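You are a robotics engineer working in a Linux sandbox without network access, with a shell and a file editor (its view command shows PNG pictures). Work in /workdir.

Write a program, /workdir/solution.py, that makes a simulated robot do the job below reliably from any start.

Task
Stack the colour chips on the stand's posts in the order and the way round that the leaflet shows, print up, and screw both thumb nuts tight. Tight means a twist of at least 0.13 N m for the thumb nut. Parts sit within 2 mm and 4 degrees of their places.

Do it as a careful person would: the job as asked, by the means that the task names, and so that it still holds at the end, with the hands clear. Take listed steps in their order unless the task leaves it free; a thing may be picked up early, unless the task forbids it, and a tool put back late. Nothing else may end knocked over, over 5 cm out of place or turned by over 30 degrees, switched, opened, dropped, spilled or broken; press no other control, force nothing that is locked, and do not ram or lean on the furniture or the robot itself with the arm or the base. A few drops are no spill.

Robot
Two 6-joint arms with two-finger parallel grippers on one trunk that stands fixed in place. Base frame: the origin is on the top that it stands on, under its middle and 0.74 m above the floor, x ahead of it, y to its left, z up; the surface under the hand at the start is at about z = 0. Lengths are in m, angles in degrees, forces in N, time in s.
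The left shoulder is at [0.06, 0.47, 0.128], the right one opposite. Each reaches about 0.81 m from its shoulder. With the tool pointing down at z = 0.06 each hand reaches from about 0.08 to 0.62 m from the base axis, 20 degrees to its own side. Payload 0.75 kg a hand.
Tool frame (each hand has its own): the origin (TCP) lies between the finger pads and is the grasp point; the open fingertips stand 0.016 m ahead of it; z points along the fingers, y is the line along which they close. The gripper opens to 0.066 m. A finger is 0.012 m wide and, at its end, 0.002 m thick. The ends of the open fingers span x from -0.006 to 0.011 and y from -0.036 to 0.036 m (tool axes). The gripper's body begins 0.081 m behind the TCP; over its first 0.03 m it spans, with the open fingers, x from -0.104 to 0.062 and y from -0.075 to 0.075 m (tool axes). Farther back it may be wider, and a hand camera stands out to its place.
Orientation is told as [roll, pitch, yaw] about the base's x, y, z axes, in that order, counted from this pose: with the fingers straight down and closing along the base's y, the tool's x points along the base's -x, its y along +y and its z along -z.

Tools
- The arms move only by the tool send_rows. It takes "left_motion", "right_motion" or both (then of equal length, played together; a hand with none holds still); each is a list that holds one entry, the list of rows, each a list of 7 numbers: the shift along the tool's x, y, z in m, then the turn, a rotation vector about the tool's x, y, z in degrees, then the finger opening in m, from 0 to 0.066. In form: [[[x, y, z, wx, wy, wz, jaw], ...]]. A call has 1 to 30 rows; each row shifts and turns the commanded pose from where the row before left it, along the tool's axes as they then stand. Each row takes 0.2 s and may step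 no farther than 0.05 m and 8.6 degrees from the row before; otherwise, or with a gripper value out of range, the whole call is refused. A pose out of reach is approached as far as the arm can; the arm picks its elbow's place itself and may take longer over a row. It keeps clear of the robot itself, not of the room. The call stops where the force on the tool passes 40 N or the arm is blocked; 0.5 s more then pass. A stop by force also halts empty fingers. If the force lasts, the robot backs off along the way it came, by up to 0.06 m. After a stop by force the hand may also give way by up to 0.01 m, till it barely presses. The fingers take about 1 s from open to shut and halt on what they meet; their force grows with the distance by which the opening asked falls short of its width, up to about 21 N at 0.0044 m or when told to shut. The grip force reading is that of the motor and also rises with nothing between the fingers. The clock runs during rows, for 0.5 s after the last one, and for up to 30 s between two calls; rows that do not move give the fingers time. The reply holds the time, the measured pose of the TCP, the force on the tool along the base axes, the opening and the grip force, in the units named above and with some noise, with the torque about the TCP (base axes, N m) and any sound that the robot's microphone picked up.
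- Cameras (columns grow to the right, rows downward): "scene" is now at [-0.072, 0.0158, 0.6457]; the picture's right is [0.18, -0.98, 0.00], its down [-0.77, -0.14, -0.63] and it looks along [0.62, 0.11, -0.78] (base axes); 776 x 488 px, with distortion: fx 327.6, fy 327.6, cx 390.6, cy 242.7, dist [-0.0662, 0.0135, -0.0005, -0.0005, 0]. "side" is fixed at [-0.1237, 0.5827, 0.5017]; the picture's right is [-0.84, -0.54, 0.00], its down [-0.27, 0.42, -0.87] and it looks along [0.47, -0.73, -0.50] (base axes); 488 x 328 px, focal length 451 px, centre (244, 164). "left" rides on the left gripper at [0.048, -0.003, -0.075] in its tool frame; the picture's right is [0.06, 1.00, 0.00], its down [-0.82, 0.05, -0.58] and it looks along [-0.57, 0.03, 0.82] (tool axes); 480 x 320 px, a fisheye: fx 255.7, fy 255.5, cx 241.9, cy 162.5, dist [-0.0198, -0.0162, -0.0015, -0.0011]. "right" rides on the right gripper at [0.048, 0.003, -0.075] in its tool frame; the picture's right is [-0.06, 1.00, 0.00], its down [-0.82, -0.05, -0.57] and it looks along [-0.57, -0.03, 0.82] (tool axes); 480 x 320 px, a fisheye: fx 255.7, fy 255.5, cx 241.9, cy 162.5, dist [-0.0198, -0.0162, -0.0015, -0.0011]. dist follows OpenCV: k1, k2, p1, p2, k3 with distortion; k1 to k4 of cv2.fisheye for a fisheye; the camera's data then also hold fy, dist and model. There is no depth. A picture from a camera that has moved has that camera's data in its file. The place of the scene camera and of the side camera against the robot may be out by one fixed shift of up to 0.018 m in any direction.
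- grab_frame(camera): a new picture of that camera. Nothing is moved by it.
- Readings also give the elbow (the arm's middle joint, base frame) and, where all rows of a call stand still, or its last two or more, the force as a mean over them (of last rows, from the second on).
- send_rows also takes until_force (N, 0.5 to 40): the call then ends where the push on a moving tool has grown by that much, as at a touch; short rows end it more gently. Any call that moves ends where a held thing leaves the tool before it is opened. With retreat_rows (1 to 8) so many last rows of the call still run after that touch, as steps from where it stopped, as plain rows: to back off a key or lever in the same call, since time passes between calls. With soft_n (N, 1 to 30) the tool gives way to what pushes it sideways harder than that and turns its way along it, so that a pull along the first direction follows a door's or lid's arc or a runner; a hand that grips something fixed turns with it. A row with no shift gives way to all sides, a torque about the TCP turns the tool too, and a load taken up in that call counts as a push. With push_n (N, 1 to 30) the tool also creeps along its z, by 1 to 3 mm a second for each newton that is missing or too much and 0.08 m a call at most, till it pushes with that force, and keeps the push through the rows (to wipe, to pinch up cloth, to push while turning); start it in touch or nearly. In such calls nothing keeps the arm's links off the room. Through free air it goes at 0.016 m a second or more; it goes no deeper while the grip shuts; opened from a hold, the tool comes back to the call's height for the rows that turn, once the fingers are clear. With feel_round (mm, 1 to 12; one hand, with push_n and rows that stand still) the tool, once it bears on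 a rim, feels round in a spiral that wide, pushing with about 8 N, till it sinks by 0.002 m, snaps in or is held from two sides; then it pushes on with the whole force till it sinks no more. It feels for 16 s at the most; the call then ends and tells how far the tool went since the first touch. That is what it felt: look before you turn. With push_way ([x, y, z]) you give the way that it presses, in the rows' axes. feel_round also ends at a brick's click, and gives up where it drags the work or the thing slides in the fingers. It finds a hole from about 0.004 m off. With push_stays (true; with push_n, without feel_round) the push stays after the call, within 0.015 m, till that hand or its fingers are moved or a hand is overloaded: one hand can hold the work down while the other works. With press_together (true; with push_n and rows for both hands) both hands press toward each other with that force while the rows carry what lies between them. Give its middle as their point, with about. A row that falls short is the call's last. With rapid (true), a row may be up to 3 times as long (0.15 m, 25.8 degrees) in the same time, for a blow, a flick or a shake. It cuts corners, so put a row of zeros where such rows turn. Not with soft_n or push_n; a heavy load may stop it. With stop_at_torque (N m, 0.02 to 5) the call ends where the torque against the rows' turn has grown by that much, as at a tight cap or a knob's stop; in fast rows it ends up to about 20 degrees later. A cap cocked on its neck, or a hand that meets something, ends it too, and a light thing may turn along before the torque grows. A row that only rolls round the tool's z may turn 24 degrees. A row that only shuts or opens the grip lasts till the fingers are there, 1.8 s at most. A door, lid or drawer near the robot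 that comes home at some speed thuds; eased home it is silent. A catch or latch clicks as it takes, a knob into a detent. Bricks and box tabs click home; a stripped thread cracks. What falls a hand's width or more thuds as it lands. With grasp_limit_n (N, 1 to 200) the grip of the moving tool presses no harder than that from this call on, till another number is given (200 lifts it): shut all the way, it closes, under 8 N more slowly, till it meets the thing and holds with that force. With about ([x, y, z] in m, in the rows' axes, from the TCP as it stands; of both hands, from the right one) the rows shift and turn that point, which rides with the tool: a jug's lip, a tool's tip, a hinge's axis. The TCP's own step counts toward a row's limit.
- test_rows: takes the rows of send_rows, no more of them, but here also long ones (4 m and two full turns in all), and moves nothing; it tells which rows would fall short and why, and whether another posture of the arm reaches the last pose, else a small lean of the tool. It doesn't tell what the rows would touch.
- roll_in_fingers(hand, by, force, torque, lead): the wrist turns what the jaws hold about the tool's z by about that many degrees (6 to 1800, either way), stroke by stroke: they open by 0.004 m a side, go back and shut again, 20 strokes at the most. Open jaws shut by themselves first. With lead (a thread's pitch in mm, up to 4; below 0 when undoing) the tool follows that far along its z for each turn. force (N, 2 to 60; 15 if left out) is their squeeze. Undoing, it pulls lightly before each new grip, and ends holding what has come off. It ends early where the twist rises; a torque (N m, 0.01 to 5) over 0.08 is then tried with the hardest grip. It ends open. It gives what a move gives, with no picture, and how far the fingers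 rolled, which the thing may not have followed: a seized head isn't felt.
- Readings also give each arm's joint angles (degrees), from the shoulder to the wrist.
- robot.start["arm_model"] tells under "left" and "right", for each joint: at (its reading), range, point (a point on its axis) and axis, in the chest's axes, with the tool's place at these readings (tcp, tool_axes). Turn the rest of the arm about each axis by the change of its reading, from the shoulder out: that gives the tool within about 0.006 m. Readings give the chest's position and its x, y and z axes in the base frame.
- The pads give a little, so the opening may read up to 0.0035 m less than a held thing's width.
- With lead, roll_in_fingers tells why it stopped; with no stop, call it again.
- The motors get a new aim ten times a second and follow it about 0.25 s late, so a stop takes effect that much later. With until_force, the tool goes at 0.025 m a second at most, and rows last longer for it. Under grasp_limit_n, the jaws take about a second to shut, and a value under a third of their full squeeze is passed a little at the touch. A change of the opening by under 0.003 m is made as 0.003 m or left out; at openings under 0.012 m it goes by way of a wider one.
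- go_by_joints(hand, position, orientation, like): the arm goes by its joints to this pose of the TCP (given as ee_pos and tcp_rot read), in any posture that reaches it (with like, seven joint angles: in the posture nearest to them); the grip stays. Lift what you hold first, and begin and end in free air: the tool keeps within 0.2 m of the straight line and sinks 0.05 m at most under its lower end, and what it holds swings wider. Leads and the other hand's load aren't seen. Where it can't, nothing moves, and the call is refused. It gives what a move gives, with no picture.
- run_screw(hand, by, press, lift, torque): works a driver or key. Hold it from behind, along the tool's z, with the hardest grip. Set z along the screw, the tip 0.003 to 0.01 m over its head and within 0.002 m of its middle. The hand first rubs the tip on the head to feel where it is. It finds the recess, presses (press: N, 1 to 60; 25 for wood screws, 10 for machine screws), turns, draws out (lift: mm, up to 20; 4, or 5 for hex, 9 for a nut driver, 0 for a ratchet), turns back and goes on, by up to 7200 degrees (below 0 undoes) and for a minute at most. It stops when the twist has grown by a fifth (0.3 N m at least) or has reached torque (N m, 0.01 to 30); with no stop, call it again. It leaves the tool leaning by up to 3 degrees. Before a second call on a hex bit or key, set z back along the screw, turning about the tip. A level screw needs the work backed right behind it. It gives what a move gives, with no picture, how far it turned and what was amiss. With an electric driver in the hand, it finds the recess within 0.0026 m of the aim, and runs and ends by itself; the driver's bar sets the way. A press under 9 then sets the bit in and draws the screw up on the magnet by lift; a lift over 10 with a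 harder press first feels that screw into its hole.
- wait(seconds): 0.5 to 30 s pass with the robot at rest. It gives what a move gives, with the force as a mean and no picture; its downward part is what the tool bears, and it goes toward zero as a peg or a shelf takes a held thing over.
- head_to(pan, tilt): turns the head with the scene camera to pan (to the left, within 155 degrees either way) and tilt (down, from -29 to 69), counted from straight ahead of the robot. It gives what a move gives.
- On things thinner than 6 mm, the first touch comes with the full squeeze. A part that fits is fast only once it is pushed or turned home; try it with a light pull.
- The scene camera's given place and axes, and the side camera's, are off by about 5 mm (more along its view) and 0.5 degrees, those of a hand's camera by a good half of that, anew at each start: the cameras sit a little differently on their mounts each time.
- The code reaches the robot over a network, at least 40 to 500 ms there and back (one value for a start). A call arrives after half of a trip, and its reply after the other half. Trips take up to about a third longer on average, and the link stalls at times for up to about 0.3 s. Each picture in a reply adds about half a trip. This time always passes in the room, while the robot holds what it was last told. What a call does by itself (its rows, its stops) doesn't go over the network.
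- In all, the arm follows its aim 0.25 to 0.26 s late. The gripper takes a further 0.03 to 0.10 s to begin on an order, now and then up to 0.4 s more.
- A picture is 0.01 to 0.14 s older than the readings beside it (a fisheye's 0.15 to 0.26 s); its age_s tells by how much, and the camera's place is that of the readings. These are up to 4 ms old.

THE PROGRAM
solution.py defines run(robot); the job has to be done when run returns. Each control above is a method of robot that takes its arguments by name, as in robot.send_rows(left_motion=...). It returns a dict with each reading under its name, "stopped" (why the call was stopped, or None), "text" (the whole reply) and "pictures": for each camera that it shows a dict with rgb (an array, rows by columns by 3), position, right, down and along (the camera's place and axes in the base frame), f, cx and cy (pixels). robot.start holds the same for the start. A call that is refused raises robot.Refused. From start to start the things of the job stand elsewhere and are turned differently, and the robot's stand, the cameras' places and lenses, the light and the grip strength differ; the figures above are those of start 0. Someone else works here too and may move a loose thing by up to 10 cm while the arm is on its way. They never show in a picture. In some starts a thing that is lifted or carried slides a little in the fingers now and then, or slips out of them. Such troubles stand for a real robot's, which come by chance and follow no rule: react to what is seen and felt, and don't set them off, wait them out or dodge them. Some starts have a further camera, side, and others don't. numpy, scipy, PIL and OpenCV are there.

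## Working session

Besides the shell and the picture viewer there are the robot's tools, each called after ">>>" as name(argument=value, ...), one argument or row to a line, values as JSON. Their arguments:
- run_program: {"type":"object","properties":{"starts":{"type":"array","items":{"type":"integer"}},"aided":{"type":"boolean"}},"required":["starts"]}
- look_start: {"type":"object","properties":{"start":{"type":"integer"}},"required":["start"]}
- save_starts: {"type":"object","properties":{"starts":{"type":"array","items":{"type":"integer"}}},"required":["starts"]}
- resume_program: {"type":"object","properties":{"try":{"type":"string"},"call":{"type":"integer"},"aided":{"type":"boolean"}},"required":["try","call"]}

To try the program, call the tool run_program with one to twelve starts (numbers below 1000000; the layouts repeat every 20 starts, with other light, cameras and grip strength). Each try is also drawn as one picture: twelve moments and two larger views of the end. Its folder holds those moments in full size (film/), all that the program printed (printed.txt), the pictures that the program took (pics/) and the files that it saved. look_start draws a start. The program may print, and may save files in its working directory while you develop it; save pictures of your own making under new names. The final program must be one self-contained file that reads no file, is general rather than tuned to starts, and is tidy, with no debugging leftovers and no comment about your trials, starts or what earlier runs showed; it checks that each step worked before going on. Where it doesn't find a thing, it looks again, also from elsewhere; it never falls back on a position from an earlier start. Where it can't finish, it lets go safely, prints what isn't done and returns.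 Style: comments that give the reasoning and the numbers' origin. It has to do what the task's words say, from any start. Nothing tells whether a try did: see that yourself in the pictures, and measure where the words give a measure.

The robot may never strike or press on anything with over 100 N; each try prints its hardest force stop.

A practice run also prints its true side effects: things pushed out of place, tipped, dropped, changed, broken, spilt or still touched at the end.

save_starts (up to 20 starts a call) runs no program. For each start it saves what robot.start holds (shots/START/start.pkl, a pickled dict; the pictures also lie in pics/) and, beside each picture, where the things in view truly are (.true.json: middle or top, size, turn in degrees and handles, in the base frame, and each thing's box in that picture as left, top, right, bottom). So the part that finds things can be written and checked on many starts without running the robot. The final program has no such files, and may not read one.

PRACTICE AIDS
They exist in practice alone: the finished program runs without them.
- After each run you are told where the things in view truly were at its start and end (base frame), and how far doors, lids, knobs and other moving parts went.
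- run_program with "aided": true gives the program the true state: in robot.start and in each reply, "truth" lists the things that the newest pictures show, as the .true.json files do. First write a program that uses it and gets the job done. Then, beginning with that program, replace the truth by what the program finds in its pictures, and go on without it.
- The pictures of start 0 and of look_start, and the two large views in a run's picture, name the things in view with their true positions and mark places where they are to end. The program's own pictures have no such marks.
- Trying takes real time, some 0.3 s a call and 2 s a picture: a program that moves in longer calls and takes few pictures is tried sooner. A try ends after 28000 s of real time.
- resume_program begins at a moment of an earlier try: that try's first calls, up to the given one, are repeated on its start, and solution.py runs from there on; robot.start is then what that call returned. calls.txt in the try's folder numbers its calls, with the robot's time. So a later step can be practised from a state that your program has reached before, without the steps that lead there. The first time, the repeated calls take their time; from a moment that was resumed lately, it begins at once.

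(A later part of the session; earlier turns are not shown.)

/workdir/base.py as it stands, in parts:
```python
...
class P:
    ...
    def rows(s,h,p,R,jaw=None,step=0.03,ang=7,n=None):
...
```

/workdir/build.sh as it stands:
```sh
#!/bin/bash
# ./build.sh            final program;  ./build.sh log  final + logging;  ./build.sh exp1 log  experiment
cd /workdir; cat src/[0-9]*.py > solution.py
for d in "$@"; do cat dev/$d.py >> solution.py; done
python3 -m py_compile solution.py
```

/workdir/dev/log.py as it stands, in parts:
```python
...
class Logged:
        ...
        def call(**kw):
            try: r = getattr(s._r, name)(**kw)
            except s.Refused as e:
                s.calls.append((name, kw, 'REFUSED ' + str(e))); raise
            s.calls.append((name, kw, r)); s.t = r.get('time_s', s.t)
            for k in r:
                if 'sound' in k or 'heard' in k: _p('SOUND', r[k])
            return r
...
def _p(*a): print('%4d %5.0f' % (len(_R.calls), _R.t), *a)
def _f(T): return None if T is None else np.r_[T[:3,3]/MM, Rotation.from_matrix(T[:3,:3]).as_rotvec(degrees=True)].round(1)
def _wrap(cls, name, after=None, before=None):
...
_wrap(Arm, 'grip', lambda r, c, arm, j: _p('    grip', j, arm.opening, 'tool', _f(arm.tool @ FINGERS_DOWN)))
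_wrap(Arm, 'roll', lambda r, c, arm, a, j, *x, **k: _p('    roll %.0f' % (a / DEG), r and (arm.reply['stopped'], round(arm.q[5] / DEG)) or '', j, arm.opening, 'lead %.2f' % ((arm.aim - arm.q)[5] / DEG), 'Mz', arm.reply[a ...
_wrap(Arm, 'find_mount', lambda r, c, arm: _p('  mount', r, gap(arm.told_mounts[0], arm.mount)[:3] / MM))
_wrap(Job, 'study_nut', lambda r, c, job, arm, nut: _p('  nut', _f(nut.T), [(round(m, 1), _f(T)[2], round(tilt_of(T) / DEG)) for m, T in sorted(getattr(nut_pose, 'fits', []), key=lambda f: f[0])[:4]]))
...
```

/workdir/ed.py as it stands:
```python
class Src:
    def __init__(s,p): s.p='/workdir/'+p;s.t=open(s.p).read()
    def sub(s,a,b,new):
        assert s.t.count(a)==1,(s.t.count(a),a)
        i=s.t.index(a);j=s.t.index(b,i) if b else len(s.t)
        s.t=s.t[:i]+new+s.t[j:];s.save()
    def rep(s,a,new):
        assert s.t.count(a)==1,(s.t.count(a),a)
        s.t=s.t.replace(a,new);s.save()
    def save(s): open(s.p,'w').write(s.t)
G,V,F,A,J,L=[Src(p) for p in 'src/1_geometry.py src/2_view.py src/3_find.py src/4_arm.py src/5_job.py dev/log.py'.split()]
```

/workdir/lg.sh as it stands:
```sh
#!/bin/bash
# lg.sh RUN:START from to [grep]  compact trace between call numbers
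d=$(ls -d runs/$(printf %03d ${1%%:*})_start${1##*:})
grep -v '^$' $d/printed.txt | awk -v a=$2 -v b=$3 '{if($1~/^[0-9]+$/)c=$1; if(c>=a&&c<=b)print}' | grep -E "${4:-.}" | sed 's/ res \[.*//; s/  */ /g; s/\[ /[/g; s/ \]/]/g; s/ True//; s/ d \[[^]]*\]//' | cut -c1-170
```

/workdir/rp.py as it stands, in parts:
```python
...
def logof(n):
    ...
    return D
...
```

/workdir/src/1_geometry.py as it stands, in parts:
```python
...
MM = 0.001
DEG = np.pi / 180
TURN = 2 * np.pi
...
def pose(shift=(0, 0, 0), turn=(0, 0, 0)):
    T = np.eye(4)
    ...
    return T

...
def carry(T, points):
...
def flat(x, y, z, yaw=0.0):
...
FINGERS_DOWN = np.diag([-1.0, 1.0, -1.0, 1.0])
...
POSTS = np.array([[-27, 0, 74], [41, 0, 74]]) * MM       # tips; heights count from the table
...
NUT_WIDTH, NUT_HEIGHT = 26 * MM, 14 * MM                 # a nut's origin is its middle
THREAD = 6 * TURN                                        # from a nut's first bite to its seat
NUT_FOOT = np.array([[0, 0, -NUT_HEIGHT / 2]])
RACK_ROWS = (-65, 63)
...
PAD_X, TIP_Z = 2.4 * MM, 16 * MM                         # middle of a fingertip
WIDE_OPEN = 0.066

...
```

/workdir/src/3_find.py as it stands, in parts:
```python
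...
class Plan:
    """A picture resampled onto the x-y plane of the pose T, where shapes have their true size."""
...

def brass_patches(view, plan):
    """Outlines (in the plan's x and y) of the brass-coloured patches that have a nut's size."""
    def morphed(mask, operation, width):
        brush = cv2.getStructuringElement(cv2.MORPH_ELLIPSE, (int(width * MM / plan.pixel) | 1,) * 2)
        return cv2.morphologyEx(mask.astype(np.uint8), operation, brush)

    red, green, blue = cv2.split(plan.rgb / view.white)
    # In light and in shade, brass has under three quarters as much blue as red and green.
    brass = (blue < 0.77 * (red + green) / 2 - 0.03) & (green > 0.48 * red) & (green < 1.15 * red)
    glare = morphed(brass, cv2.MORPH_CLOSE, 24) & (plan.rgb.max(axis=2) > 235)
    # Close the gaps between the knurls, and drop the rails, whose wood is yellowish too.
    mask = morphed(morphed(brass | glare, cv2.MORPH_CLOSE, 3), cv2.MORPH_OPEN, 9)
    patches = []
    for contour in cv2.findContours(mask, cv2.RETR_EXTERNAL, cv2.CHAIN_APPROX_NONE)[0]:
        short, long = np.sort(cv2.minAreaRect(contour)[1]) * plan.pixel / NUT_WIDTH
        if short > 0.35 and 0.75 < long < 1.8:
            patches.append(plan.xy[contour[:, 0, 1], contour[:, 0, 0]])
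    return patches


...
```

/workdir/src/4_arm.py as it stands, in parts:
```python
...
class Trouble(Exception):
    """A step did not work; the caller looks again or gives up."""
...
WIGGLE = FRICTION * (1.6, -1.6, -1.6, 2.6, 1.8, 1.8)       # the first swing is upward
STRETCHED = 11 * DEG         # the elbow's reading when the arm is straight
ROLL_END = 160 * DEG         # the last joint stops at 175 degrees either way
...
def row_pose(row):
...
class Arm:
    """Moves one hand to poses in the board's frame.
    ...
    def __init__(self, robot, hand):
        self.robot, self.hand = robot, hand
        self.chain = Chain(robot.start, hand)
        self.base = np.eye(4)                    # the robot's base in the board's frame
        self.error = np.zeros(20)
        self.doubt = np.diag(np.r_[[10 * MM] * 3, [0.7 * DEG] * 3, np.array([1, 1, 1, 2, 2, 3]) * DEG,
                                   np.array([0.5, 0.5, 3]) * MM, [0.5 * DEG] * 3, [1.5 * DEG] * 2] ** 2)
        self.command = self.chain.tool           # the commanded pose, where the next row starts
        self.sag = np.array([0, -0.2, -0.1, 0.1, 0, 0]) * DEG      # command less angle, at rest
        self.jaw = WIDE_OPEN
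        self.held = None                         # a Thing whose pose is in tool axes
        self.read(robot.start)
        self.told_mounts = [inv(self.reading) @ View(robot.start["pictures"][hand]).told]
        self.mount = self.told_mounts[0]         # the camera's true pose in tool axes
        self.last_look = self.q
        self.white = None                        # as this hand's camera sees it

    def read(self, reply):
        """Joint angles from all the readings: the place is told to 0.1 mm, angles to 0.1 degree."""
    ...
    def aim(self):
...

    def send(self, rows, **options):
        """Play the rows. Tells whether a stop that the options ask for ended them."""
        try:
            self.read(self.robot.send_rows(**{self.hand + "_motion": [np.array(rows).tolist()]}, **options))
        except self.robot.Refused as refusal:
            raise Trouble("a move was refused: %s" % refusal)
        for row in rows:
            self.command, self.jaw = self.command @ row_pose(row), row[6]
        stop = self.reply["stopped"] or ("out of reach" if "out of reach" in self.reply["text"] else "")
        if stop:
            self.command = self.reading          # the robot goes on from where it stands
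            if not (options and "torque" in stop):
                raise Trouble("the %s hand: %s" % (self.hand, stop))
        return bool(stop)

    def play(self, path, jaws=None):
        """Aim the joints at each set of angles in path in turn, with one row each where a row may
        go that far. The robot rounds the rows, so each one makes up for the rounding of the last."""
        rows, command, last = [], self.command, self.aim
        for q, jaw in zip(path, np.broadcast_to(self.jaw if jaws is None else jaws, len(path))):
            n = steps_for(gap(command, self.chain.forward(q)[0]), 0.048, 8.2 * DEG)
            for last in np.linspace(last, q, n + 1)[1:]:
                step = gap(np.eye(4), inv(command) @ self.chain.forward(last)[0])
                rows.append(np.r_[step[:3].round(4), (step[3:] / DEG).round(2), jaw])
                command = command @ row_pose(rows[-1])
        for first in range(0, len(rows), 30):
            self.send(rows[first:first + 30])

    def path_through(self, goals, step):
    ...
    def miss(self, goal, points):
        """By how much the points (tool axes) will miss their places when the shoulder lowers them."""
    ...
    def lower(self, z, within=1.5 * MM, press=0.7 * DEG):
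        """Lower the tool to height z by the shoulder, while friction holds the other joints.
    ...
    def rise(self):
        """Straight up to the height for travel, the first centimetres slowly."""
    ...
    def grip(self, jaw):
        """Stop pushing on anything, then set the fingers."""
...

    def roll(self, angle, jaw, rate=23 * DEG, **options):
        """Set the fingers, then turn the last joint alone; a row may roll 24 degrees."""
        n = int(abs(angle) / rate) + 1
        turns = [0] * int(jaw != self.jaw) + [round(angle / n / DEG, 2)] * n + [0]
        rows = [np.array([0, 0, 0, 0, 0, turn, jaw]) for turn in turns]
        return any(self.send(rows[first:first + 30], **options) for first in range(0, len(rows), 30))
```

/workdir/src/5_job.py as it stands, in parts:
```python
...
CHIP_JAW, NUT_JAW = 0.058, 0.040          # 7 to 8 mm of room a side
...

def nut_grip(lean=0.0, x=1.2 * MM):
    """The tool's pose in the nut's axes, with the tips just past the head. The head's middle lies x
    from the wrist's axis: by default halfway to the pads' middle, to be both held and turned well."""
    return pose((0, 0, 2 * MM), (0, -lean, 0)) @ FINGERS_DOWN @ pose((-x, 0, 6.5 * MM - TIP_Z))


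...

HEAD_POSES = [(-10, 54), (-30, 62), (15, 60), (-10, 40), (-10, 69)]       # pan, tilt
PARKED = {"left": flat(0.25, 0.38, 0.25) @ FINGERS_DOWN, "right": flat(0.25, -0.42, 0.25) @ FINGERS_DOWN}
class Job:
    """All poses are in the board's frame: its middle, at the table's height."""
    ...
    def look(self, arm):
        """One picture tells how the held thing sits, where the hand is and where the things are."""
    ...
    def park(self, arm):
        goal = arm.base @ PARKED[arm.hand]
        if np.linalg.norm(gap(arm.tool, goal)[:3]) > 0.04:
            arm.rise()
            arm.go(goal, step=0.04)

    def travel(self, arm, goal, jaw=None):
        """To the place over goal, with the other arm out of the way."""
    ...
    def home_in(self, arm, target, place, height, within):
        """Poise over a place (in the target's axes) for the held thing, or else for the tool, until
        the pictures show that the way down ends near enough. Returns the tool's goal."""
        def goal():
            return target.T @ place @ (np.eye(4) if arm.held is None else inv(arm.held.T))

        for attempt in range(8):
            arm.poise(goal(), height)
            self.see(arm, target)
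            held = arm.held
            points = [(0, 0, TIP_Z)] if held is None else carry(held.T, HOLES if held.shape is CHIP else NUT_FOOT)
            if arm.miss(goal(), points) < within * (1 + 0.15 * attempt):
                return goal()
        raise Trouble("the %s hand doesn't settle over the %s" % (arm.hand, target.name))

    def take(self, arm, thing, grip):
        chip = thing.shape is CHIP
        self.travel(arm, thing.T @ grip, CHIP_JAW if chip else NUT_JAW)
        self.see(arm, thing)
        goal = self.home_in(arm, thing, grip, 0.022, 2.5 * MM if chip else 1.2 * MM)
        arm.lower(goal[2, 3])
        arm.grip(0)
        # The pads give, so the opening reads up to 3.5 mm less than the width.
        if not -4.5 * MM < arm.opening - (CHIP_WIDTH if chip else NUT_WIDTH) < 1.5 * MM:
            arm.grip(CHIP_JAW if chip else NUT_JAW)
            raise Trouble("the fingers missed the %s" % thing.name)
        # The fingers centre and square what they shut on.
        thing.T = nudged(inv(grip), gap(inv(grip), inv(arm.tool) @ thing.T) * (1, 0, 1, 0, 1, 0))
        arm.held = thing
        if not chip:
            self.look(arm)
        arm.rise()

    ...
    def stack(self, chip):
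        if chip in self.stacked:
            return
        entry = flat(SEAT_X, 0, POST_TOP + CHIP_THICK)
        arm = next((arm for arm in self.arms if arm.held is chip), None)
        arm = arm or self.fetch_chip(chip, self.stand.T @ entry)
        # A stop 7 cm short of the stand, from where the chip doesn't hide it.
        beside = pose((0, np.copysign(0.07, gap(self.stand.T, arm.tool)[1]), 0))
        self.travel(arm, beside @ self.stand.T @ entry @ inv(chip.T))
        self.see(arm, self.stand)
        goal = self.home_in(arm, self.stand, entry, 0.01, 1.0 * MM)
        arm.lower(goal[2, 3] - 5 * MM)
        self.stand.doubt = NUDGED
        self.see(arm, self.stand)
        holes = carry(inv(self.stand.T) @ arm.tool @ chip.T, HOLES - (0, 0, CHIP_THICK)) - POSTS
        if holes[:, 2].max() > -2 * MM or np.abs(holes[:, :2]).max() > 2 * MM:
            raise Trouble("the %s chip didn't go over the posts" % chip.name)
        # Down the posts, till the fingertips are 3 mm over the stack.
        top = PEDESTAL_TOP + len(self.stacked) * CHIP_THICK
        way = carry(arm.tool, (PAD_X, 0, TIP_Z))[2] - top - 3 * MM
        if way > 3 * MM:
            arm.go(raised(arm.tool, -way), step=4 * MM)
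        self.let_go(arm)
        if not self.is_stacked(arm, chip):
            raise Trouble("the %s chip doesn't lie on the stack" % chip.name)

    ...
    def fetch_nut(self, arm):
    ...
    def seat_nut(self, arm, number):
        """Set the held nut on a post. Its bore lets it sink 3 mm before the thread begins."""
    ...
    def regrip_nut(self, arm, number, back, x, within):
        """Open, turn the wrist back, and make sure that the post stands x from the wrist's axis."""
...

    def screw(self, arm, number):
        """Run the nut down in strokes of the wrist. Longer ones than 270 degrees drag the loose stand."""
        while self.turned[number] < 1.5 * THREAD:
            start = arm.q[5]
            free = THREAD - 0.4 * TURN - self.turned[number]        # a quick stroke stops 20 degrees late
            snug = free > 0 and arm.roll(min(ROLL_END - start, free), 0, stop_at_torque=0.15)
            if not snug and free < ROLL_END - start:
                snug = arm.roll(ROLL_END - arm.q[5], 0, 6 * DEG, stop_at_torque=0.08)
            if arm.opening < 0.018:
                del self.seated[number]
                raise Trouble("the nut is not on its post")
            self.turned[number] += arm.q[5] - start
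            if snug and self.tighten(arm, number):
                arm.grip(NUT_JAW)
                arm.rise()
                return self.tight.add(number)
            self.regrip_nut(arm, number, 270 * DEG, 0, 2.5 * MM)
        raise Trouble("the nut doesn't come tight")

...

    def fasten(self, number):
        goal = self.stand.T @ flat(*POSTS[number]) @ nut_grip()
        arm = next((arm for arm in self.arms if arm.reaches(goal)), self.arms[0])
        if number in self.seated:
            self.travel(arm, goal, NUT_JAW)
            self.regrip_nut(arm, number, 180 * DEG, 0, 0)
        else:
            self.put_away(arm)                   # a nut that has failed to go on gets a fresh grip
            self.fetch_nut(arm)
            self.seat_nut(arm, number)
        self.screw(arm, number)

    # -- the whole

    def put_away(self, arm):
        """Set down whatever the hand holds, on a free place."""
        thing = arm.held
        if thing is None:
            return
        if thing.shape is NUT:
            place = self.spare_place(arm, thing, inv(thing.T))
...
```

View /workdir/v/s.png

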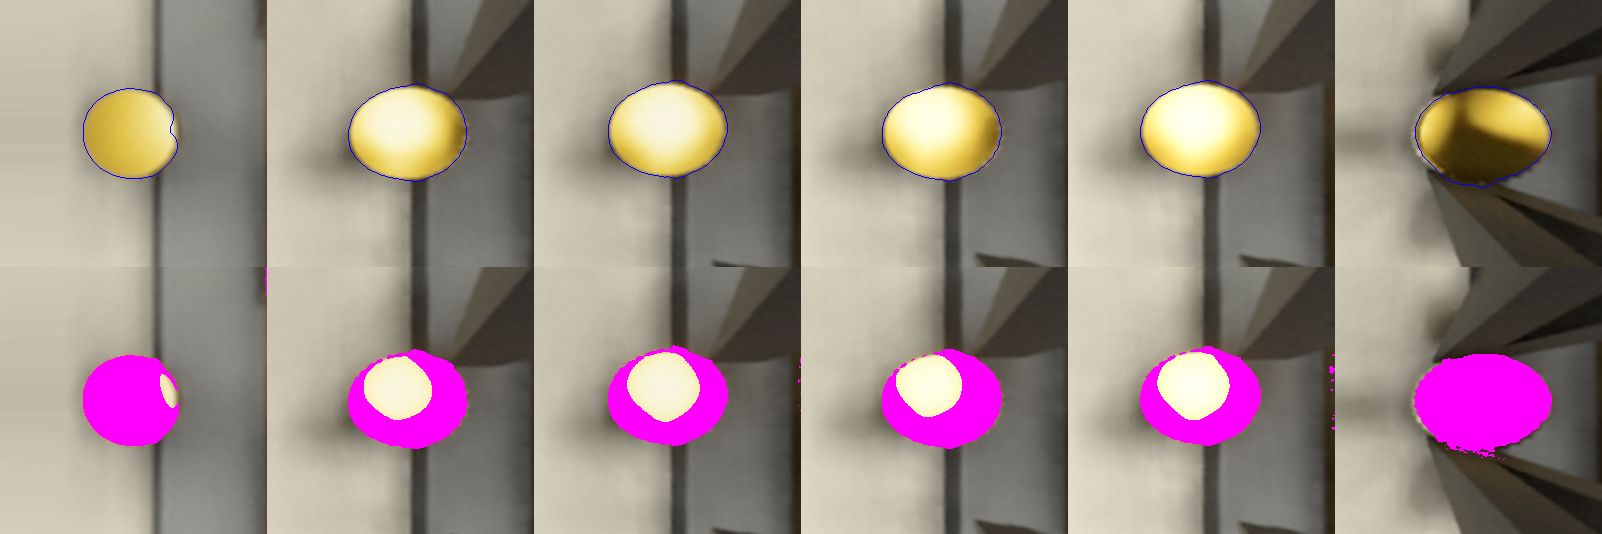

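```bash
cd /workdir && python3 - <<'E'
from ed import *
A.sub("    def send(self, rows","    def play(",'''    def call(self, control, **arguments):
        """Run one of the robot's controls. Any stop is trouble."""
        try:
            self.read(control(**arguments))
        except self.robot.Refused as refusal:
            raise Trouble("a move was refused: %s" % refusal)
        stop = self.reply["stopped"] or ("out of reach" if "out of reach" in self.reply["text"] else "")
        if stop:
            self.command, self.was_stopped = self.reading, True      # it goes on from about where it stands
            raise Trouble("the %s hand: %s" % (self.hand, stop))

    def send(self, rows, **options):
        for first in range(0, len(rows), 30):
            part = np.array(rows[first:first + 30])
            self.jaw = part[-1, 6]
            self.call(self.robot.send_rows, **{self.hand + "_motion": [part.tolist()]}, **options)
            for row in part:
                self.command = self.command @ row_pose(row)

    def restart(self):
        """After a stop the command is known only roughly. Naming a pose outright makes it exact again."""
        if self.was_stopped:
            self.command, self.was_stopped = self.reading, False
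            told = {"position": "_ee_pos", "orientation": "_tcp_rot", "like": "_joint angles"}
            self.call(self.robot.go_by_joints, hand=self.hand,
                      **{name: list(self.reply[self.hand + key]) for name, key in told.items()})

''')
A.rep('''        for first in range(0, len(rows), 30):
            self.send(rows[first:first + 30])
''','''        self.send(rows)
''')
A.sub("    def roll(self",None,'''    def roll(self, angle, jaw, **options):
        """Set the fingers, then turn the last joint alone; a row may roll 24 degrees.
        Returns the torque that its motor is left with."""
        n = int(abs(angle) / (23 * DEG)) + 1
        turns = [0] * int(jaw != self.jaw) + [round(angle / n / DEG, 2)] * n + [0]
        self.send([(0, 0, 0, 0, 0, turn, jaw) for turn in turns], **options)
        return WRIST_STIFFNESS * (self.aim[5] - self.q[5])
''')
A.rep("STRETCHED = 11","WRIST_STIFFNESS = 0.14 / DEG       # N m; the slope of the torque reading, without that reading's noise\nSTRETCHED = 11")
A.rep("        self.sag = np.array","        self.was_stopped = False\n        self.sag = np.array")
J.sub("    def screw(self","    def fasten(",'''    def turn_nut(self, arm, number, angle, **options):
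        """One turn of the wrist with the nut in the fingers. Returns the wrist's torque."""
        start = arm.q[5]
        try:
            torque = arm.roll(angle, 0, **options)
        finally:
            self.turned[number] += arm.q[5] - start
        if arm.opening < 0.018:
            raise Trouble("the fingers have lost the nut")
        return torque

    def run_down(self, arm, number):
        """Spin the nut down its free thread in quick strokes. Longer ones than 270 degrees
        drag the loose stand about."""
        while True:
            angle = min(FREE_THREAD - self.turned[number], ROLL_END - arm.q[5])
            self.turn_nut(arm, number, angle, stop_at_torque=0.12)
            if self.turned[number] > FREE_THREAD - 30 * DEG:
                return
            self.regrip_nut(arm, number, 270 * DEG, 0, 2.5 * MM)

    def tighten(self, arm, number, angle):
        """Turn on by up to angle in small steps, with the nut in the pads' middle. Tells whether the twist
        on it, which is the wrist's torque beyond that of turning in free air, has reached TWIST."""
        self.regrip_nut(arm, number, arm.q[5], PAD_X, 1.0 * MM)
        idle, twist = arm.roll(5 * DEG, NUT_JAW), 0
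        arm.grip(0)
        while twist < TWIST and arm.q[5] < angle:
            twist = self.turn_nut(arm, number, (8 if twist < 0.06 else 3 if twist < 0.14 else 1) * DEG) - idle
        return twist >= TWIST

''')
J.sub("        if number in self.seated:\n            self.travel","    # -- the whole",'''        if number in self.seated:                # after trouble, feel first whether it is down already
            self.travel(arm, goal, NUT_JAW)
            tight = self.tighten(arm, number, 70 * DEG)
        else:
            self.put_away(arm)                   # a nut that has failed to go on gets a fresh grip
            self.fetch_nut(arm)
            self.seat_nut(arm, number)
            tight = False
        if not tight and self.turned[number] < FREE_THREAD:
            self.run_down(arm, number)
        while not tight and self.turned[number] < FREE_THREAD + 3 * TURN:
            tight = self.tighten(arm, number, ROLL_END)
        arm.grip(NUT_JAW)
        arm.rise()
        if not tight:
            raise Trouble("the nut doesn't come tight")
        self.tight.add(number)

''')
J.rep("            arm.rise()\n\n    def do","            arm.rise()\n            arm.restart()\n\n    def do")
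J.rep("HEAD_POSES = ","TWIST = 0.21      # N m: well over the 0.13 asked for; near 0.3 the stand turns or the nut leaves the pads\nHEAD_POSES = ")
G.sub("THREAD = 6","NUT_FOOT","FREE_THREAD = 5.85 * TURN                                # a nut is on its seat after 6 turns\n")
L.sub("_wrap(Arm, 'roll'","_wrap(Arm, 'find_mount'","""_wrap(Arm, 'roll', lambda r, c, arm, a, j, *x, **k: _p('    roll %.0f' % (a / DEG), j, arm.opening, 'T %.3f' % r, 'Mz', arm.reply[arm.hand + '_moment'][2], 'q %.1f' % (arm.q[5] / DEG), _f(arm.tool @ FINGERS_DOWN)[:3]))
_wrap(Job, 'tighten', lambda r, c, job, arm, n, a: _p('  tight', r, 'turned %.0f' % ((job.turned[n] - 6 * TURN) / DEG)))
_wrap(Arm, 'restart', lambda r, c, arm: c and _p('  RESTART', (arm.aim - arm.q) / DEG, arm.reply['text'][-150:]), lambda arm: arm.was_stopped)
""")
open('dev/late.py','w').write('''
_seat = Job.seat_nut
def _se(self, arm, number):
    _seat(self, arm, number)
    if number == 0: self.turned[0] = -0.4 * TURN
Job.seat_nut = _se
''')
E
./build.sh nuts late log
```

```text
(no output)
```

>>> run_program(
  starts=[15,17,9],
)

```text
start 15: the program ran to its end; ended at 483 s after 233 calls; force stops 0; side effects: none; picture: runs/014_start15/film.png
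truly, at the start (base frame, m): black chip middle [0.408, 0.031, 0.018], turned -90.0 degrees; brown chip middle [0.28, -0.267, 0.018], turned -90.0 degrees; red chip middle [0.408, -0.415, 0.018], turned -90.0 degrees; orange chip middle [0.28, -0.043, 0.018], turned -90.0 degrees; yellow chip middle [0.28, -0.415, 0.018], turned -90.0 degrees; green chip middle [0.408, 0.105, 0.018], turned -90.0 degrees; teal chip middle [0.28, 0.031, 0.018], turned -90.0 degrees; blue chip middle [0.408, -0.267, 0.018], turned -90.0 degrees; purple chip middle [0.28, -0.341, 0.018], turned -90.0 degrees; pink chip middle [0.28, 0.105, 0.018], turned -90.0 degrees; cover chip middle [0.408, -0.043, 0.018], turned -90.0 degrees; thumb nut middle [0.123, -0.156, 0.007], turned 179.0 degrees; thumb nut middle [0.195, -0.249, 0.01], turned 17.0 degrees; chip stand middle [0.332, -0.155, 0.041], turned -90.0 degrees; kit board middle [0.345, -0.155, 0.008], turned -90.0 degrees; colour chip leaflet middle [0.619, -0.074, 0.133], turned -89.0 degrees
truly, at the end (base frame, m): black chip middle [0.408, 0.031, 0.018], turned -90.0 degrees; brown chip middle [0.28, -0.267, 0.018], turned -90.0 degrees; red chip middle [0.408, -0.415, 0.018], turned -90.0 degrees; orange chip middle [0.28, -0.043, 0.018], turned -90.0 degrees; yellow chip middle [0.28, -0.415, 0.018], turned -90.0 degrees; green chip middle [0.408, 0.105, 0.018], turned -90.0 degrees; teal chip middle [0.28, 0.031, 0.018], turned -90.0 degrees; blue chip middle [0.408, -0.267, 0.018], turned -90.0 degrees; purple chip middle [0.28, -0.341, 0.018], turned -90.0 degrees; pink chip middle [0.28, 0.105, 0.018], turned -90.0 degrees; cover chip middle [0.408, -0.043, 0.018], turned -90.0 degrees; thumb nut middle [0.303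, -0.153, 0.072], turned 155.0 degrees; thumb nut middle [0.364, -0.184, 0.072], turned -6.0 degrees; teal t-shirt middle [0.447, 0.368, 0.044], its own corners (two of the hem, then the upper outer ends) [[0.353, 0.359, 0.004], [0.457, 0.387, 0.002], [0.366, 0.239, 0.012], [0.378, 0.427, 0.001]], the middle of its top edge [0.557, 0.335, 0.004], 12% lying open; chip stand middle [0.327, -0.166, 0.041], turned -117.0 degrees; kit board middle [0.345, -0.155, 0.008], turned -90.0 degrees

start 17: the program ran to its end; ended at 397 s after 209 calls; force stops 0; side effects: none; picture: runs/014_start17/film.png
truly, at the start (base frame, m): black chip middle [0.408, 0.131, 0.018], turned -90.0 degrees; brown chip middle [0.28, -0.167, 0.018], turned -90.0 degrees; red chip middle [0.408, -0.315, 0.018], turned -90.0 degrees; orange chip middle [0.28, 0.057, 0.018], turned -90.0 degrees; yellow chip middle [0.28, -0.315, 0.018], turned -90.0 degrees; green chip middle [0.408, 0.205, 0.018], turned -90.0 degrees; teal chip middle [0.28, 0.131, 0.018], turned -90.0 degrees; blue chip middle [0.408, -0.167, 0.018], turned -90.0 degrees; purple chip middle [0.28, -0.241, 0.018], turned -90.0 degrees; pink chip middle [0.28, 0.205, 0.018], turned -90.0 degrees; cover chip middle [0.408, 0.057, 0.018], turned -90.0 degrees; thumb nut middle [0.206, -0.047, 0.015], turned -61.0 degrees; thumb nut middle [0.093, -0.152, 0.007], turned 111.0 degrees; chip stand middle [0.332, -0.055, 0.041], turned -90.0 degrees; kit board middle [0.345, -0.055, 0.008], turned -90.0 degrees; colour chip leaflet middle [0.618, -0.01, 0.133], turned -90.0 degrees
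truly, at the end (base frame, m): black chip middle [0.408, 0.131, 0.018], turned -90.0 degrees; brown chip middle [0.28, -0.167, 0.018], turned -90.0 degrees; red chip middle [0.408, -0.315, 0.018], turned -90.0 degrees; orange chip middle [0.28, 0.057, 0.018], turned -90.0 degrees; yellow chip middle [0.28, -0.315, 0.018], turned -90.0 degrees; green chip middle [0.408, 0.205, 0.018], turned -90.0 degrees; teal chip middle [0.28, 0.131, 0.018], turned -90.0 degrees; blue chip middle [0.408, -0.167, 0.018], turned -90.0 degrees; purple chip middle [0.28, -0.241, 0.018], turned -90.0 degrees; pink chip middle [0.28, 0.205, 0.018], turned -90.0 degrees; cover chip middle [0.408, 0.057, 0.018], turned -90.0 degrees; thumb nut middle [0.372, -0.067, 0.072], turned -65.0 degrees; thumb nut middle [0.305, -0.06, 0.072], turned 111.0 degrees; teal t-shirt middle [0.447, 0.468, 0.044], its own corners (two of the hem, then the upper outer ends) [[0.353, 0.459, 0.004], [0.457, 0.487, 0.002], [0.366, 0.339, 0.012], [0.378, 0.527, 0.001]], the middle of its top edge [0.557, 0.435, 0.004], 12% lying open; chip stand middle [0.331, -0.062, 0.041], turned -96.0 degrees

start 9: the program ran to its end; ended at 398 s after 190 calls; force stops 0; side effects: none; picture: runs/014_start9/film.png
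truly, at the start (base frame, m): black chip middle [0.408, 0.131, 0.018], turned -90.0 degrees; brown chip middle [0.28, -0.167, 0.018], turned -90.0 degrees; red chip middle [0.408, -0.315, 0.018], turned -90.0 degrees; orange chip middle [0.28, 0.057, 0.018], turned -90.0 degrees; yellow chip middle [0.28, -0.315, 0.018], turned -90.0 degrees; green chip middle [0.408, 0.205, 0.018], turned -90.0 degrees; teal chip middle [0.28, 0.131, 0.018], turned -90.0 degrees; blue chip middle [0.408, -0.167, 0.018], turned -90.0 degrees; purple chip middle [0.28, -0.241, 0.018], turned -90.0 degrees; pink chip middle [0.28, 0.205, 0.018], turned -90.0 degrees; cover chip middle [0.408, 0.057, 0.018], turned -90.0 degrees; thumb nut middle [0.142, -0.004, 0.007], turned 116.0 degrees; thumb nut middle [0.152, -0.158, 0.007], turned -43.0 degrees; chip stand middle [0.332, -0.055, 0.041], turned -90.0 degrees; kit board middle [0.345, -0.055, 0.008], turned -90.0 degrees; colour chip leaflet middle [0.609, -0.078, 0.133], turned -93.0 degrees
truly, at the end (base frame, m): black chip middle [0.408, 0.131, 0.018], turned -90.0 degrees; brown chip middle [0.28, -0.167, 0.018], turned -90.0 degrees; red chip middle [0.408, -0.315, 0.018], turned -90.0 degrees; orange chip middle [0.28, 0.057, 0.018], turned -90.0 degrees; yellow chip middle [0.28, -0.315, 0.018], turned -90.0 degrees; green chip middle [0.408, 0.205, 0.018], turned -90.0 degrees; teal chip middle [0.28, 0.131, 0.018], turned -90.0 degrees; blue chip middle [0.408, -0.167, 0.018], turned -90.0 degrees; purple chip middle [0.28, -0.241, 0.018], turned -90.0 degrees; pink chip middle [0.28, 0.205, 0.018], turned -90.0 degrees; cover chip middle [0.408, 0.057, 0.018], turned -90.0 degrees; thumb nut middle [0.368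, -0.055, 0.072], turned 107.0 degrees; thumb nut middle [0.3, -0.051, 0.072], turned -46.0 degrees; teal t-shirt middle [0.447, 0.468, 0.044], its own corners (two of the hem, then the upper outer ends) [[0.353, 0.46, 0.004], [0.457, 0.487, 0.002], [0.366, 0.339, 0.012], [0.378, 0.528, 0.001]], the middle of its top edge [0.557, 0.436, 0.004], 12% lying open; chip stand middle [0.327, -0.053, 0.041], turned -93.0 degrees
```

```bash
cd /workdir && for s in 15 17 9; do echo == $s; ./lg.sh 14:$s 0 999 'Trying|Giving|While|RESTART|tight |Error|SOUND|roll [0-9] |SEAT' | sed 's/np.float64//g' | awk '$3=="roll"{printf "%s:%s(%s) ",$12,$8,$10;n=1;next}{if(n)print "";n=0;print}' | cut -c1-700; done; ./lg.sh 14:15 0 999 | sed -n '/SEAT_NUT right 0/,/FASTEN 1/p' | grep -v 'roll [0-9] ' | cut -c1-140 | tail -50
```

```text
== 15
 38 78 SEAT_NUT right 0
Trying again: the right hand: stopped in row 11 (right hand): the torque grew by the amount asked; the commanded pose is now the measured one
 94 209 RESTART [0.01 -0.19 -0.03 -0.01 0. 0.02] 99, -0.379, 0.412]
Trying again: the stand is no longer where it was
5.9:0.050(0.03) 12.9:0.144(0.16) 15.8:0.158(0.18) 18.7:0.174(0.19) 21.2:0.236(0.22) 22.7:0.167(0.13) 25.1:0.251(0.23) 26.7:0.172(0.19) 29.4:0.214(0.26) 30.0:0.264(0.43) 
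 121 254 tight turned -103
Trying again: the right hand: stopped in row 5 (right hand): the held thing left the tool; the commanded pose is now the measured one
 144 298 RESTART [-0.03 -0.01 0.01 -0.22 -0.12 0.07] , -0.5059, 0.4319]
 161 332 SEAT_NUT right 1
5.7:-0.024(-0.02) 13.0:0.104(0.05) 16.3:0.063(0.0) 19.6:0.011(0.02) 27.2:0.078(0.07) 30.3:0.053(-0.02) 33.2:0.075(0.09) 36.2:0.064(-0.01) 38.9:0.113(0.08) 42.0:0.096(0.11) 45.3:0.059(0.05) 47.7:0.138(0.14) 48.9:0.107(0.05) 51.7:0.135(0.16) 53.0:0.091(0.1) 55.3:0.190(0.22) 
 230 477 tight turned -5
== 17
 38 71 SEAT_NUT right 0
Trying again: the right hand: stopped in row 11 (right hand): the torque grew by the amount asked; the commanded pose is now the measured one
 91 185 RESTART [0.03 -0.36 0.04 0. -0.04 0.04] 2, -0.313, 0.3731]
5.3:0.028(-0.01) 12.4:0.130(0.18) 15.1:0.169(0.2) 15.9:0.198(0.19) 16.8:0.209(0.21) 17.7:0.224(0.18) 18.9:0.194(0.21) 19.5:0.251(0.18) 
 111 216 tight turned -133
 130 249 SEAT_NUT right 1
4.9:0.047(-0.04) 12.5:0.043(0.04) 20.7:0.017(0.05) 28.6:0.031(0.05) 36.4:0.059(0.07) 44.6:0.031(-0.01) 52.4:0.058(0.08) 60.0:0.113(0.1) 62.7:0.156(0.18) 65.7:0.159(0.2) 68.6:0.172(0.19) 71.5:0.186(0.2) 74.3:0.208(0.23) 75.4:0.200(0.21) 76.5:0.184(0.25) 77.9:0.406(0.47) 
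 206 391 tight turned 19
== 9
 36 74 SEAT_NUT right 0
Trying again: the right hand: stopped in row 11 (right hand): the torque grew by the amount asked; the commanded pose is now the measured one
 85 188 RESTART [-0.03 -0.28 -0.07 -0. -0.09 -0.04] , -0.3099, 0.373]
5.4:0.057(0.01) 11.4:0.278(0.34) 
 97 210 tight turned -133
 116 249 SEAT_NUT right 1
5.8:0.032(-0.03) 13.5:0.043(0.02) 21.2:0.088(0.07) 29.2:0.083(0.07) 37.0:0.121(0.15) 39.8:0.146(0.18) 42.4:0.192(0.18) 43.5:0.189(0.19) 44.3:0.215(0.21) 45.6:0.175(0.2) 46.4:0.199(0.22) 47.5:0.183(0.19) 48.2:0.228(0.22) 49.4:0.196(0.19) 50.5:0.185(0.24) 51.2:0.224(0.23) 52.6:0.171(0.22) 53.9:0.407(0.51) 
 187 391 tight turned -7
 73 158 look r 0.93 tool [-39.7 1.1 85. 0.2 0.2 159.4] stand [-14. 0.2 0.4] 0.83
 73 158 lower -1.5 F [-0.9, -1.8, -0.9]
 74 163 roll 271 0 0.0248 T 0.055 Mz 0.0 q 159.6 [-40.7 1.6 84.5]
 75 165 grip 0.04 0.0395 tool [-40.7 1.7 84.6 -0. 0. -111.2]
 76 168 roll -270 0.04 0.0395 T -0.053 Mz -0.11 q -109.9 [-40.8 1.6 84.9]
 77 168 look r 0.94 tool [-40.5 0.5 84.7 0.3 0.6 158.4] stand [-14.4 0.5 0.3] 0.87
 77 168 lower -1.8 F [-1.9, -3.6, -1.9]
 78 172 roll 270 0 0.0245 T 0.039 Mz 0.01 q 159.4 [-40.9 1.7 84.1]
 79 174 grip 0.04 0.0395 tool [-40.6 2.1 84.6 -0.2 0. -111.]
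 80 178 roll -270 0.04 0.0395 T -0.027 Mz -0.06 q -110.4 [-40.2 2.4 85.3]
 81 178 look r 0.93 tool [-40.1 1.6 85.3 0.2 0.4 158.9] stand [-14.8 0.9 -0.1] 0.88
 81 178 lower -1.2 F [-1.7, -3.5, -1.9]
 82 183 roll 270 0 0.0241 T 0.042 Mz 0.03 q 159.5 [-40.9 2.1 84.6]
 83 185 grip 0.04 0.0403 tool [-40.8 2.1 84.7 -0. -0. -110.9]
 84 188 roll -270 0.04 0.0403 T -0.075 Mz -0.03 q -109.9 [-40.7 2.5 85.1]
 85 188 look r 0.94 tool [-40.4 1.8 85. 0.1 0.3 158.5] stand [-14.9 0.8 -0.] 0.88
 85 188 lower -1.5 F [1.1, 0.6, 0.5]
 86 194 roll 270 0 0.0241 T 0.086 Mz 0.08 q 158.8 [-41. 1.9 84.3]
 87 196 grip 0.04 0.0403 tool [-40.7 2.3 84.8 -0. -0. -110.2]
 88 199 roll -270 0.04 0.0403 T -0.013 Mz 0.0 q -111.0 [-40.6 2.8 84.9]
 89 199 look r 0.94 tool [-40.3 2. 84.9 0.1 0.3 159.7] stand [-14.7 0.9 -0.1] 0.85
 89 199 lower -1.6 F [2.2, 1.8, 0.8]
Trying again: the right hand: stopped in row 11 (right hand): the torque grew by the amount asked; the commanded pose is now the measured on
 91 204 grip 0 0.0241 tool [-42.9 2.6 83.8 -0.1 0.2 -18.7]
 92 206 grip 0.0401 0.0403 tool [-41.9 3.4 83.9 0.2 0.1 -17.3]
 94 209 RESTART [0.01 -0.19 -0.03 -0.01 0. 0.02] 99, -0.379, 0.412]
chest position: [-0.0002, 0.0, 0.128]
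chest axes: [[1.0, 0.0, 0.0], [0.0, 1.0, 0.0], [0.0, 0.0, 1.0]]
head pan, tilt: [-10.1, 54.0]
 94 209 FASTEN 0
 95 210 TIGHTEN right 0 1.2217304763960306
 96 212 grip 0.04 0.0403 tool [-43. -3.1 109.1 -1.1 0.6 -0.2]
 97 213 roll -49 0.04 0.0403 T -0.046 Mz -0.08 q 0.4 [-42.7 -3.6 107.9]
 98 213 look r 0.73 tool [-43. -3.6 108.3 -1. 1.3 48.2] stand [-14.7 0.9 -0.1] 0.10
Trying again: the stand is no longer where it was
 98 213 SCENE_VIEWS
 101 218 FASTEN 0
 102 224 TIGHTEN right 0 1.2217304763960306
 103 225 grip 0.04 0.0403 tool [-39.4 -1.2 108.1 -0.5 0.3 -25.6]
 104 227 roll -74 0.04 0.0403 T -0.049 Mz -0.06 q 0.4 [-39.7 -1.6 107.5]
 105 227 look r 0.95 tool [-39.6 -1.9 107.3 -0.3 0.9 47.7] stand [-18.2 -9.4 -25.8] 0.98
 107 232 look r 0.94 tool [-42.2 3.5 92.9 0.5 -0.6 47.7] stand [-18.1 -9.4 -25.8] 0.99
 107 232 miss 2.1
 109 238 look r 0.95 tool [-40.8 4.6 95.5 0.6 -1.3 47.7] stand [-18.2 -9.4 -25.8] 0.99
 109 238 miss 0.5
 110 240 lower -3.0 F [-0.9, -2.0, 2.4]
 112 243 grip 0 0.0241 tool [-41.8 3.9 82.7 -0.3 0.3 43.]
 121 254 tight turned -103
 122 256 grip 0.04 0.0403 tool [-41.6 3.6 82.5 -0.4 0.2 18.8]
 123 258 FASTEN 1
```

```bash
cd /workdir
./lg.sh 14:15 123 162 | sed 's/np.float64//g' | cut -c1-150 | grep -v '^chest\|^head'; python3 - <<'E'
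from sv import *
D=logof('14:15')
for i,(n,k,r) in enumerate(D['calls']):
    if isinstance(r,dict):
        t=r['text']
        if 'head pan' in t and t.split('head pan')[1].count('\n')>0: print(i+1,n,t.split('head pan')[1].split('\n')[1:],r['right_ee_pos'],r['right_opening'])
E
```

```text
 123 258 FASTEN 1
 123 258 PUT_AWAY right
 123 258 FIND_NUT right
 123 258 SCENE_VIEWS
 128 265 look r 0.89 tool [-69.6 -171.9 111.1 -0.4 0.5 50.] stand [-18.1 -9.3 -25.8] 0.72
 130 270 look r 0.94 tool [-70.5 -19.8 111.6 -0.8 0.3 -49.9] stand [-18.1 -9.5 -25.8] 0.85
 132 274 look r 0.91 tool [-157.3 -99.1 114.3 -0.3 -0. -0.1] stand [-18. -9.4 -25.8] 0.69
 132 274 nut [-150.2 -94.5 9.7 -2.6 -34.9 -8.1] [(1.0, 9.7, 35), (1.0, 9.7, 35), (2.9, 7.0, 0), (3.4, 9.7, 35)]
 132 274 STAND_UP right nut
 132 274 TAKE right nut [4. 0. 10.7 -0. -162.5 -0.]
 134 277 look r 0.89 tool [-153.5 -94.4 115.9 -1. -17.3 -8.3] stand [-18. -9.4 -25.8] 0.49
 136 283 look r 0.82 tool [-150.5 -86.7 41. 3.6 -18.7 -9.1] stand [-18. -9.4 -25.8] 0.43
 136 283 miss 0.7
 137 287 lower -1.6 F [0.1, -4.1, 0.6]
 138 289 grip 0 0.0245 tool [-153.9 -95. 19. -1.3 -17.3 -8.4]
 139 289 look r 0.77 tool [-153.4 -95.3 18.6 -1.3 -17.4 -8.4] held [1.3 -0.9 -10. 0. -17.7 0.] 0.00
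Trying again: the right hand: stopped in row 5 (right hand): the held thing left the tool; the commanded pose is now the measured one
 141 293 grip 0 0.0 tool [-153.7 -93.9 68.3 -0.7 -17.3 -9.3]
 142 295 grip 0.04 0.0399 tool [-153.1 -93.3 68.4 -0.6 -17.5 -9.4]
 144 298 RESTART [-0.03 -0.01 0.01 -0.22 -0.12 0.07] , -0.5059, 0.4319]
 144 298 FASTEN 1
 144 298 PUT_AWAY right
 144 298 FIND_NUT right
 144 298 SCENE_VIEWS
 149 306 look r 0.89 tool [-69.1 -169.7 112.4 -0.1 0.4 50.4] stand [-18.1 -9.4 -25.7] 0.72
 151 311 look r 0.97 tool [-69.2 -21.8 113.3 -0.6 0.2 -50.3] stand [-18. -9.6 -25.7] 0.96
 153 315 look r 0.91 tool [-156.1 -98.6 114.4 -0.3 -0. -0.] stand [-17.9 -9.5 -25.7] 0.74
 153 315 nut [-149.9 -95.5 7. 0. 0. 0.] [(1.7, 7.0, 0), (2.5, 9.7, 35), (2.6, 9.7, 35), (2.9, 9.7, 35)]
 153 315 TAKE right nut [1.2 0. 11.5 0. 180. 0.]
 155 316 look r 0.94 tool [-149.8 -96. 113.3 -0.3 0.3 0.1] stand [-17.8 -9.4 -25.7] 0.79
 157 322 look r 0.85 tool [-143.9 -88.4 41.2 4.3 -2.8 0.] stand [-17.8 -9.5 -25.7] 0.65
 157 322 miss 0.4
 158 327 lower -0.7 F [-1.0, -1.1, 2.3]
 159 329 grip 0 0.0248 tool [-149. -95.9 17.8 0. 0.1 0.2]
 160 329 look r 0.83 tool [-148.5 -96.2 17.6 0.1 -0.1 0.2] stand [-17.8 -9.5 -25.7] 0.67 held [-0.2 -0.9 -10.8 0. -0.1 0.] 0.00
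 161 332 SEAT_NUT right 1
90 send_rows ['stopped in row 11 (right hand): the torque grew by the amount asked; the commanded pose is now the measured one'] [0.3003, -0.1518, 0.0836] 0.0241
140 send_rows ['stopped in row 5 (right hand): the held thing left the tool; the commanded pose is now the measured one'] [0.1869, -0.2494, 0.0666] 0.0
```

```bash
cd /workdir && python3 - <<'E'
from ed import *
F.sub("def brass_patches(","    def morphed",'''def brass_mask(view, plan):
''')
F.rep('''    mask = morphed(morphed(brass | glare, cv2.MORPH_CLOSE, 3), cv2.MORPH_OPEN, 9)
    patches = []
    for contour in cv2.findContours(mask, ''','''    return morphed(morphed(brass | glare, cv2.MORPH_CLOSE, 3), cv2.MORPH_OPEN, 9)


def brass_patches(view, plan):
    """Outlines (in the plan's x and y) of the brass-coloured patches that have a nut's size."""
    patches = []
    for contour in cv2.findContours(brass_mask(view, plan), ''')
J.sub("def nut_grip(","    return pose((0, 0, 2 * MM)",'''def nut_grip(lean=0.0, x=PAD_X):
    """The tool's pose in the nut's axes, with the tips just past the head and the head's middle
    x from the wrist's axis. Over 3 mm off the pads' middle, the round head is squeezed out."""
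''')
J.rep('''        goal = self.home_in(arm, thing, grip, 0.022, 2.5 * MM if chip else 1.2 * MM)
        arm.lower(goal[2, 3])
''','''        within = 2.5 * MM if chip else 1.2 * MM
        for _ in range(3):                       # another joint may slip on the way down
            goal = self.home_in(arm, thing, grip, 0.022, within)
            arm.lower(goal[2, 3])
            if arm.miss(goal, TIPS) < 2 * within:
                break
''')
J.rep("points = [(0, 0, TIP_Z)] if held","points = TIPS if held")
J.rep("carry(arm.tool, (PAD_X, 0, TIP_Z))[2]","carry(arm.tool, TIPS)[0, 2]")
G.rep("WIDE_OPEN = ","TIPS = np.array([[PAD_X, 0, TIP_Z]])\nWIDE_OPEN = ")
J.sub("    def tighten(","    def fasten(",'''    def tighten(self, arm, number, angle):
        """Turn on by up to angle in small steps, with the nut in the pads' middle. Tells whether it is tight.

        The wrist's own friction takes 0.06 N m. Over the nut's last 25 degrees the torque climbs to
        0.2 N m, in jerks of 0.04, and on the seat it shoots up. So 0.29 N m is only met on the seat, and
        leaves the nut well over the 0.13 N m asked for. If the stand or the pads give way before that,
        the nut has been past those 25 degrees all the same."""
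        self.regrip_nut(arm, number, arm.q[5], PAD_X, 1.0 * MM)
        arm.grip(0)
        torque = strained = 0
        while arm.q[5] < angle:
            step = (8 if torque < 0.1 else 3 if torque < 0.16 else 1.5) * DEG
            torque = self.turn_nut(arm, number, step)
            strained += step * (torque > 0.2)
            if torque > 0.29 or strained > 20 * DEG:
                return True
        return False

''')
J.sub("        if number in self.seated:                # after","        else:\n            self.put_away",'''        if number in self.seated:                # after trouble, look whether it is still on the post
            self.travel(arm, goal, NUT_JAW)
            view, top = self.look(arm), self.stand.T @ flat(*POSTS[number, :2], 0.082)
            if brass_mask(view, Plan(view, top, (0.012, 0.012), MM)).mean() < 0.4:
                del self.seated[number]
        if number in self.seated:                # and feel whether it is down already
            tight = self.tighten(arm, number, 70 * DEG)
''')
J.rep('''        if not tight:
            raise Trouble("the nut doesn't come tight")
''','''        if not tight or self.turned[number] < FREE_THREAD - TURN:
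            raise Trouble("the nut binds before it is down" if tight else "the nut doesn't come tight")
''')
J.sub("TWIST = 0.21","HEAD_POSES = ","")
E
./build.sh log
```

```text
(no output)
```

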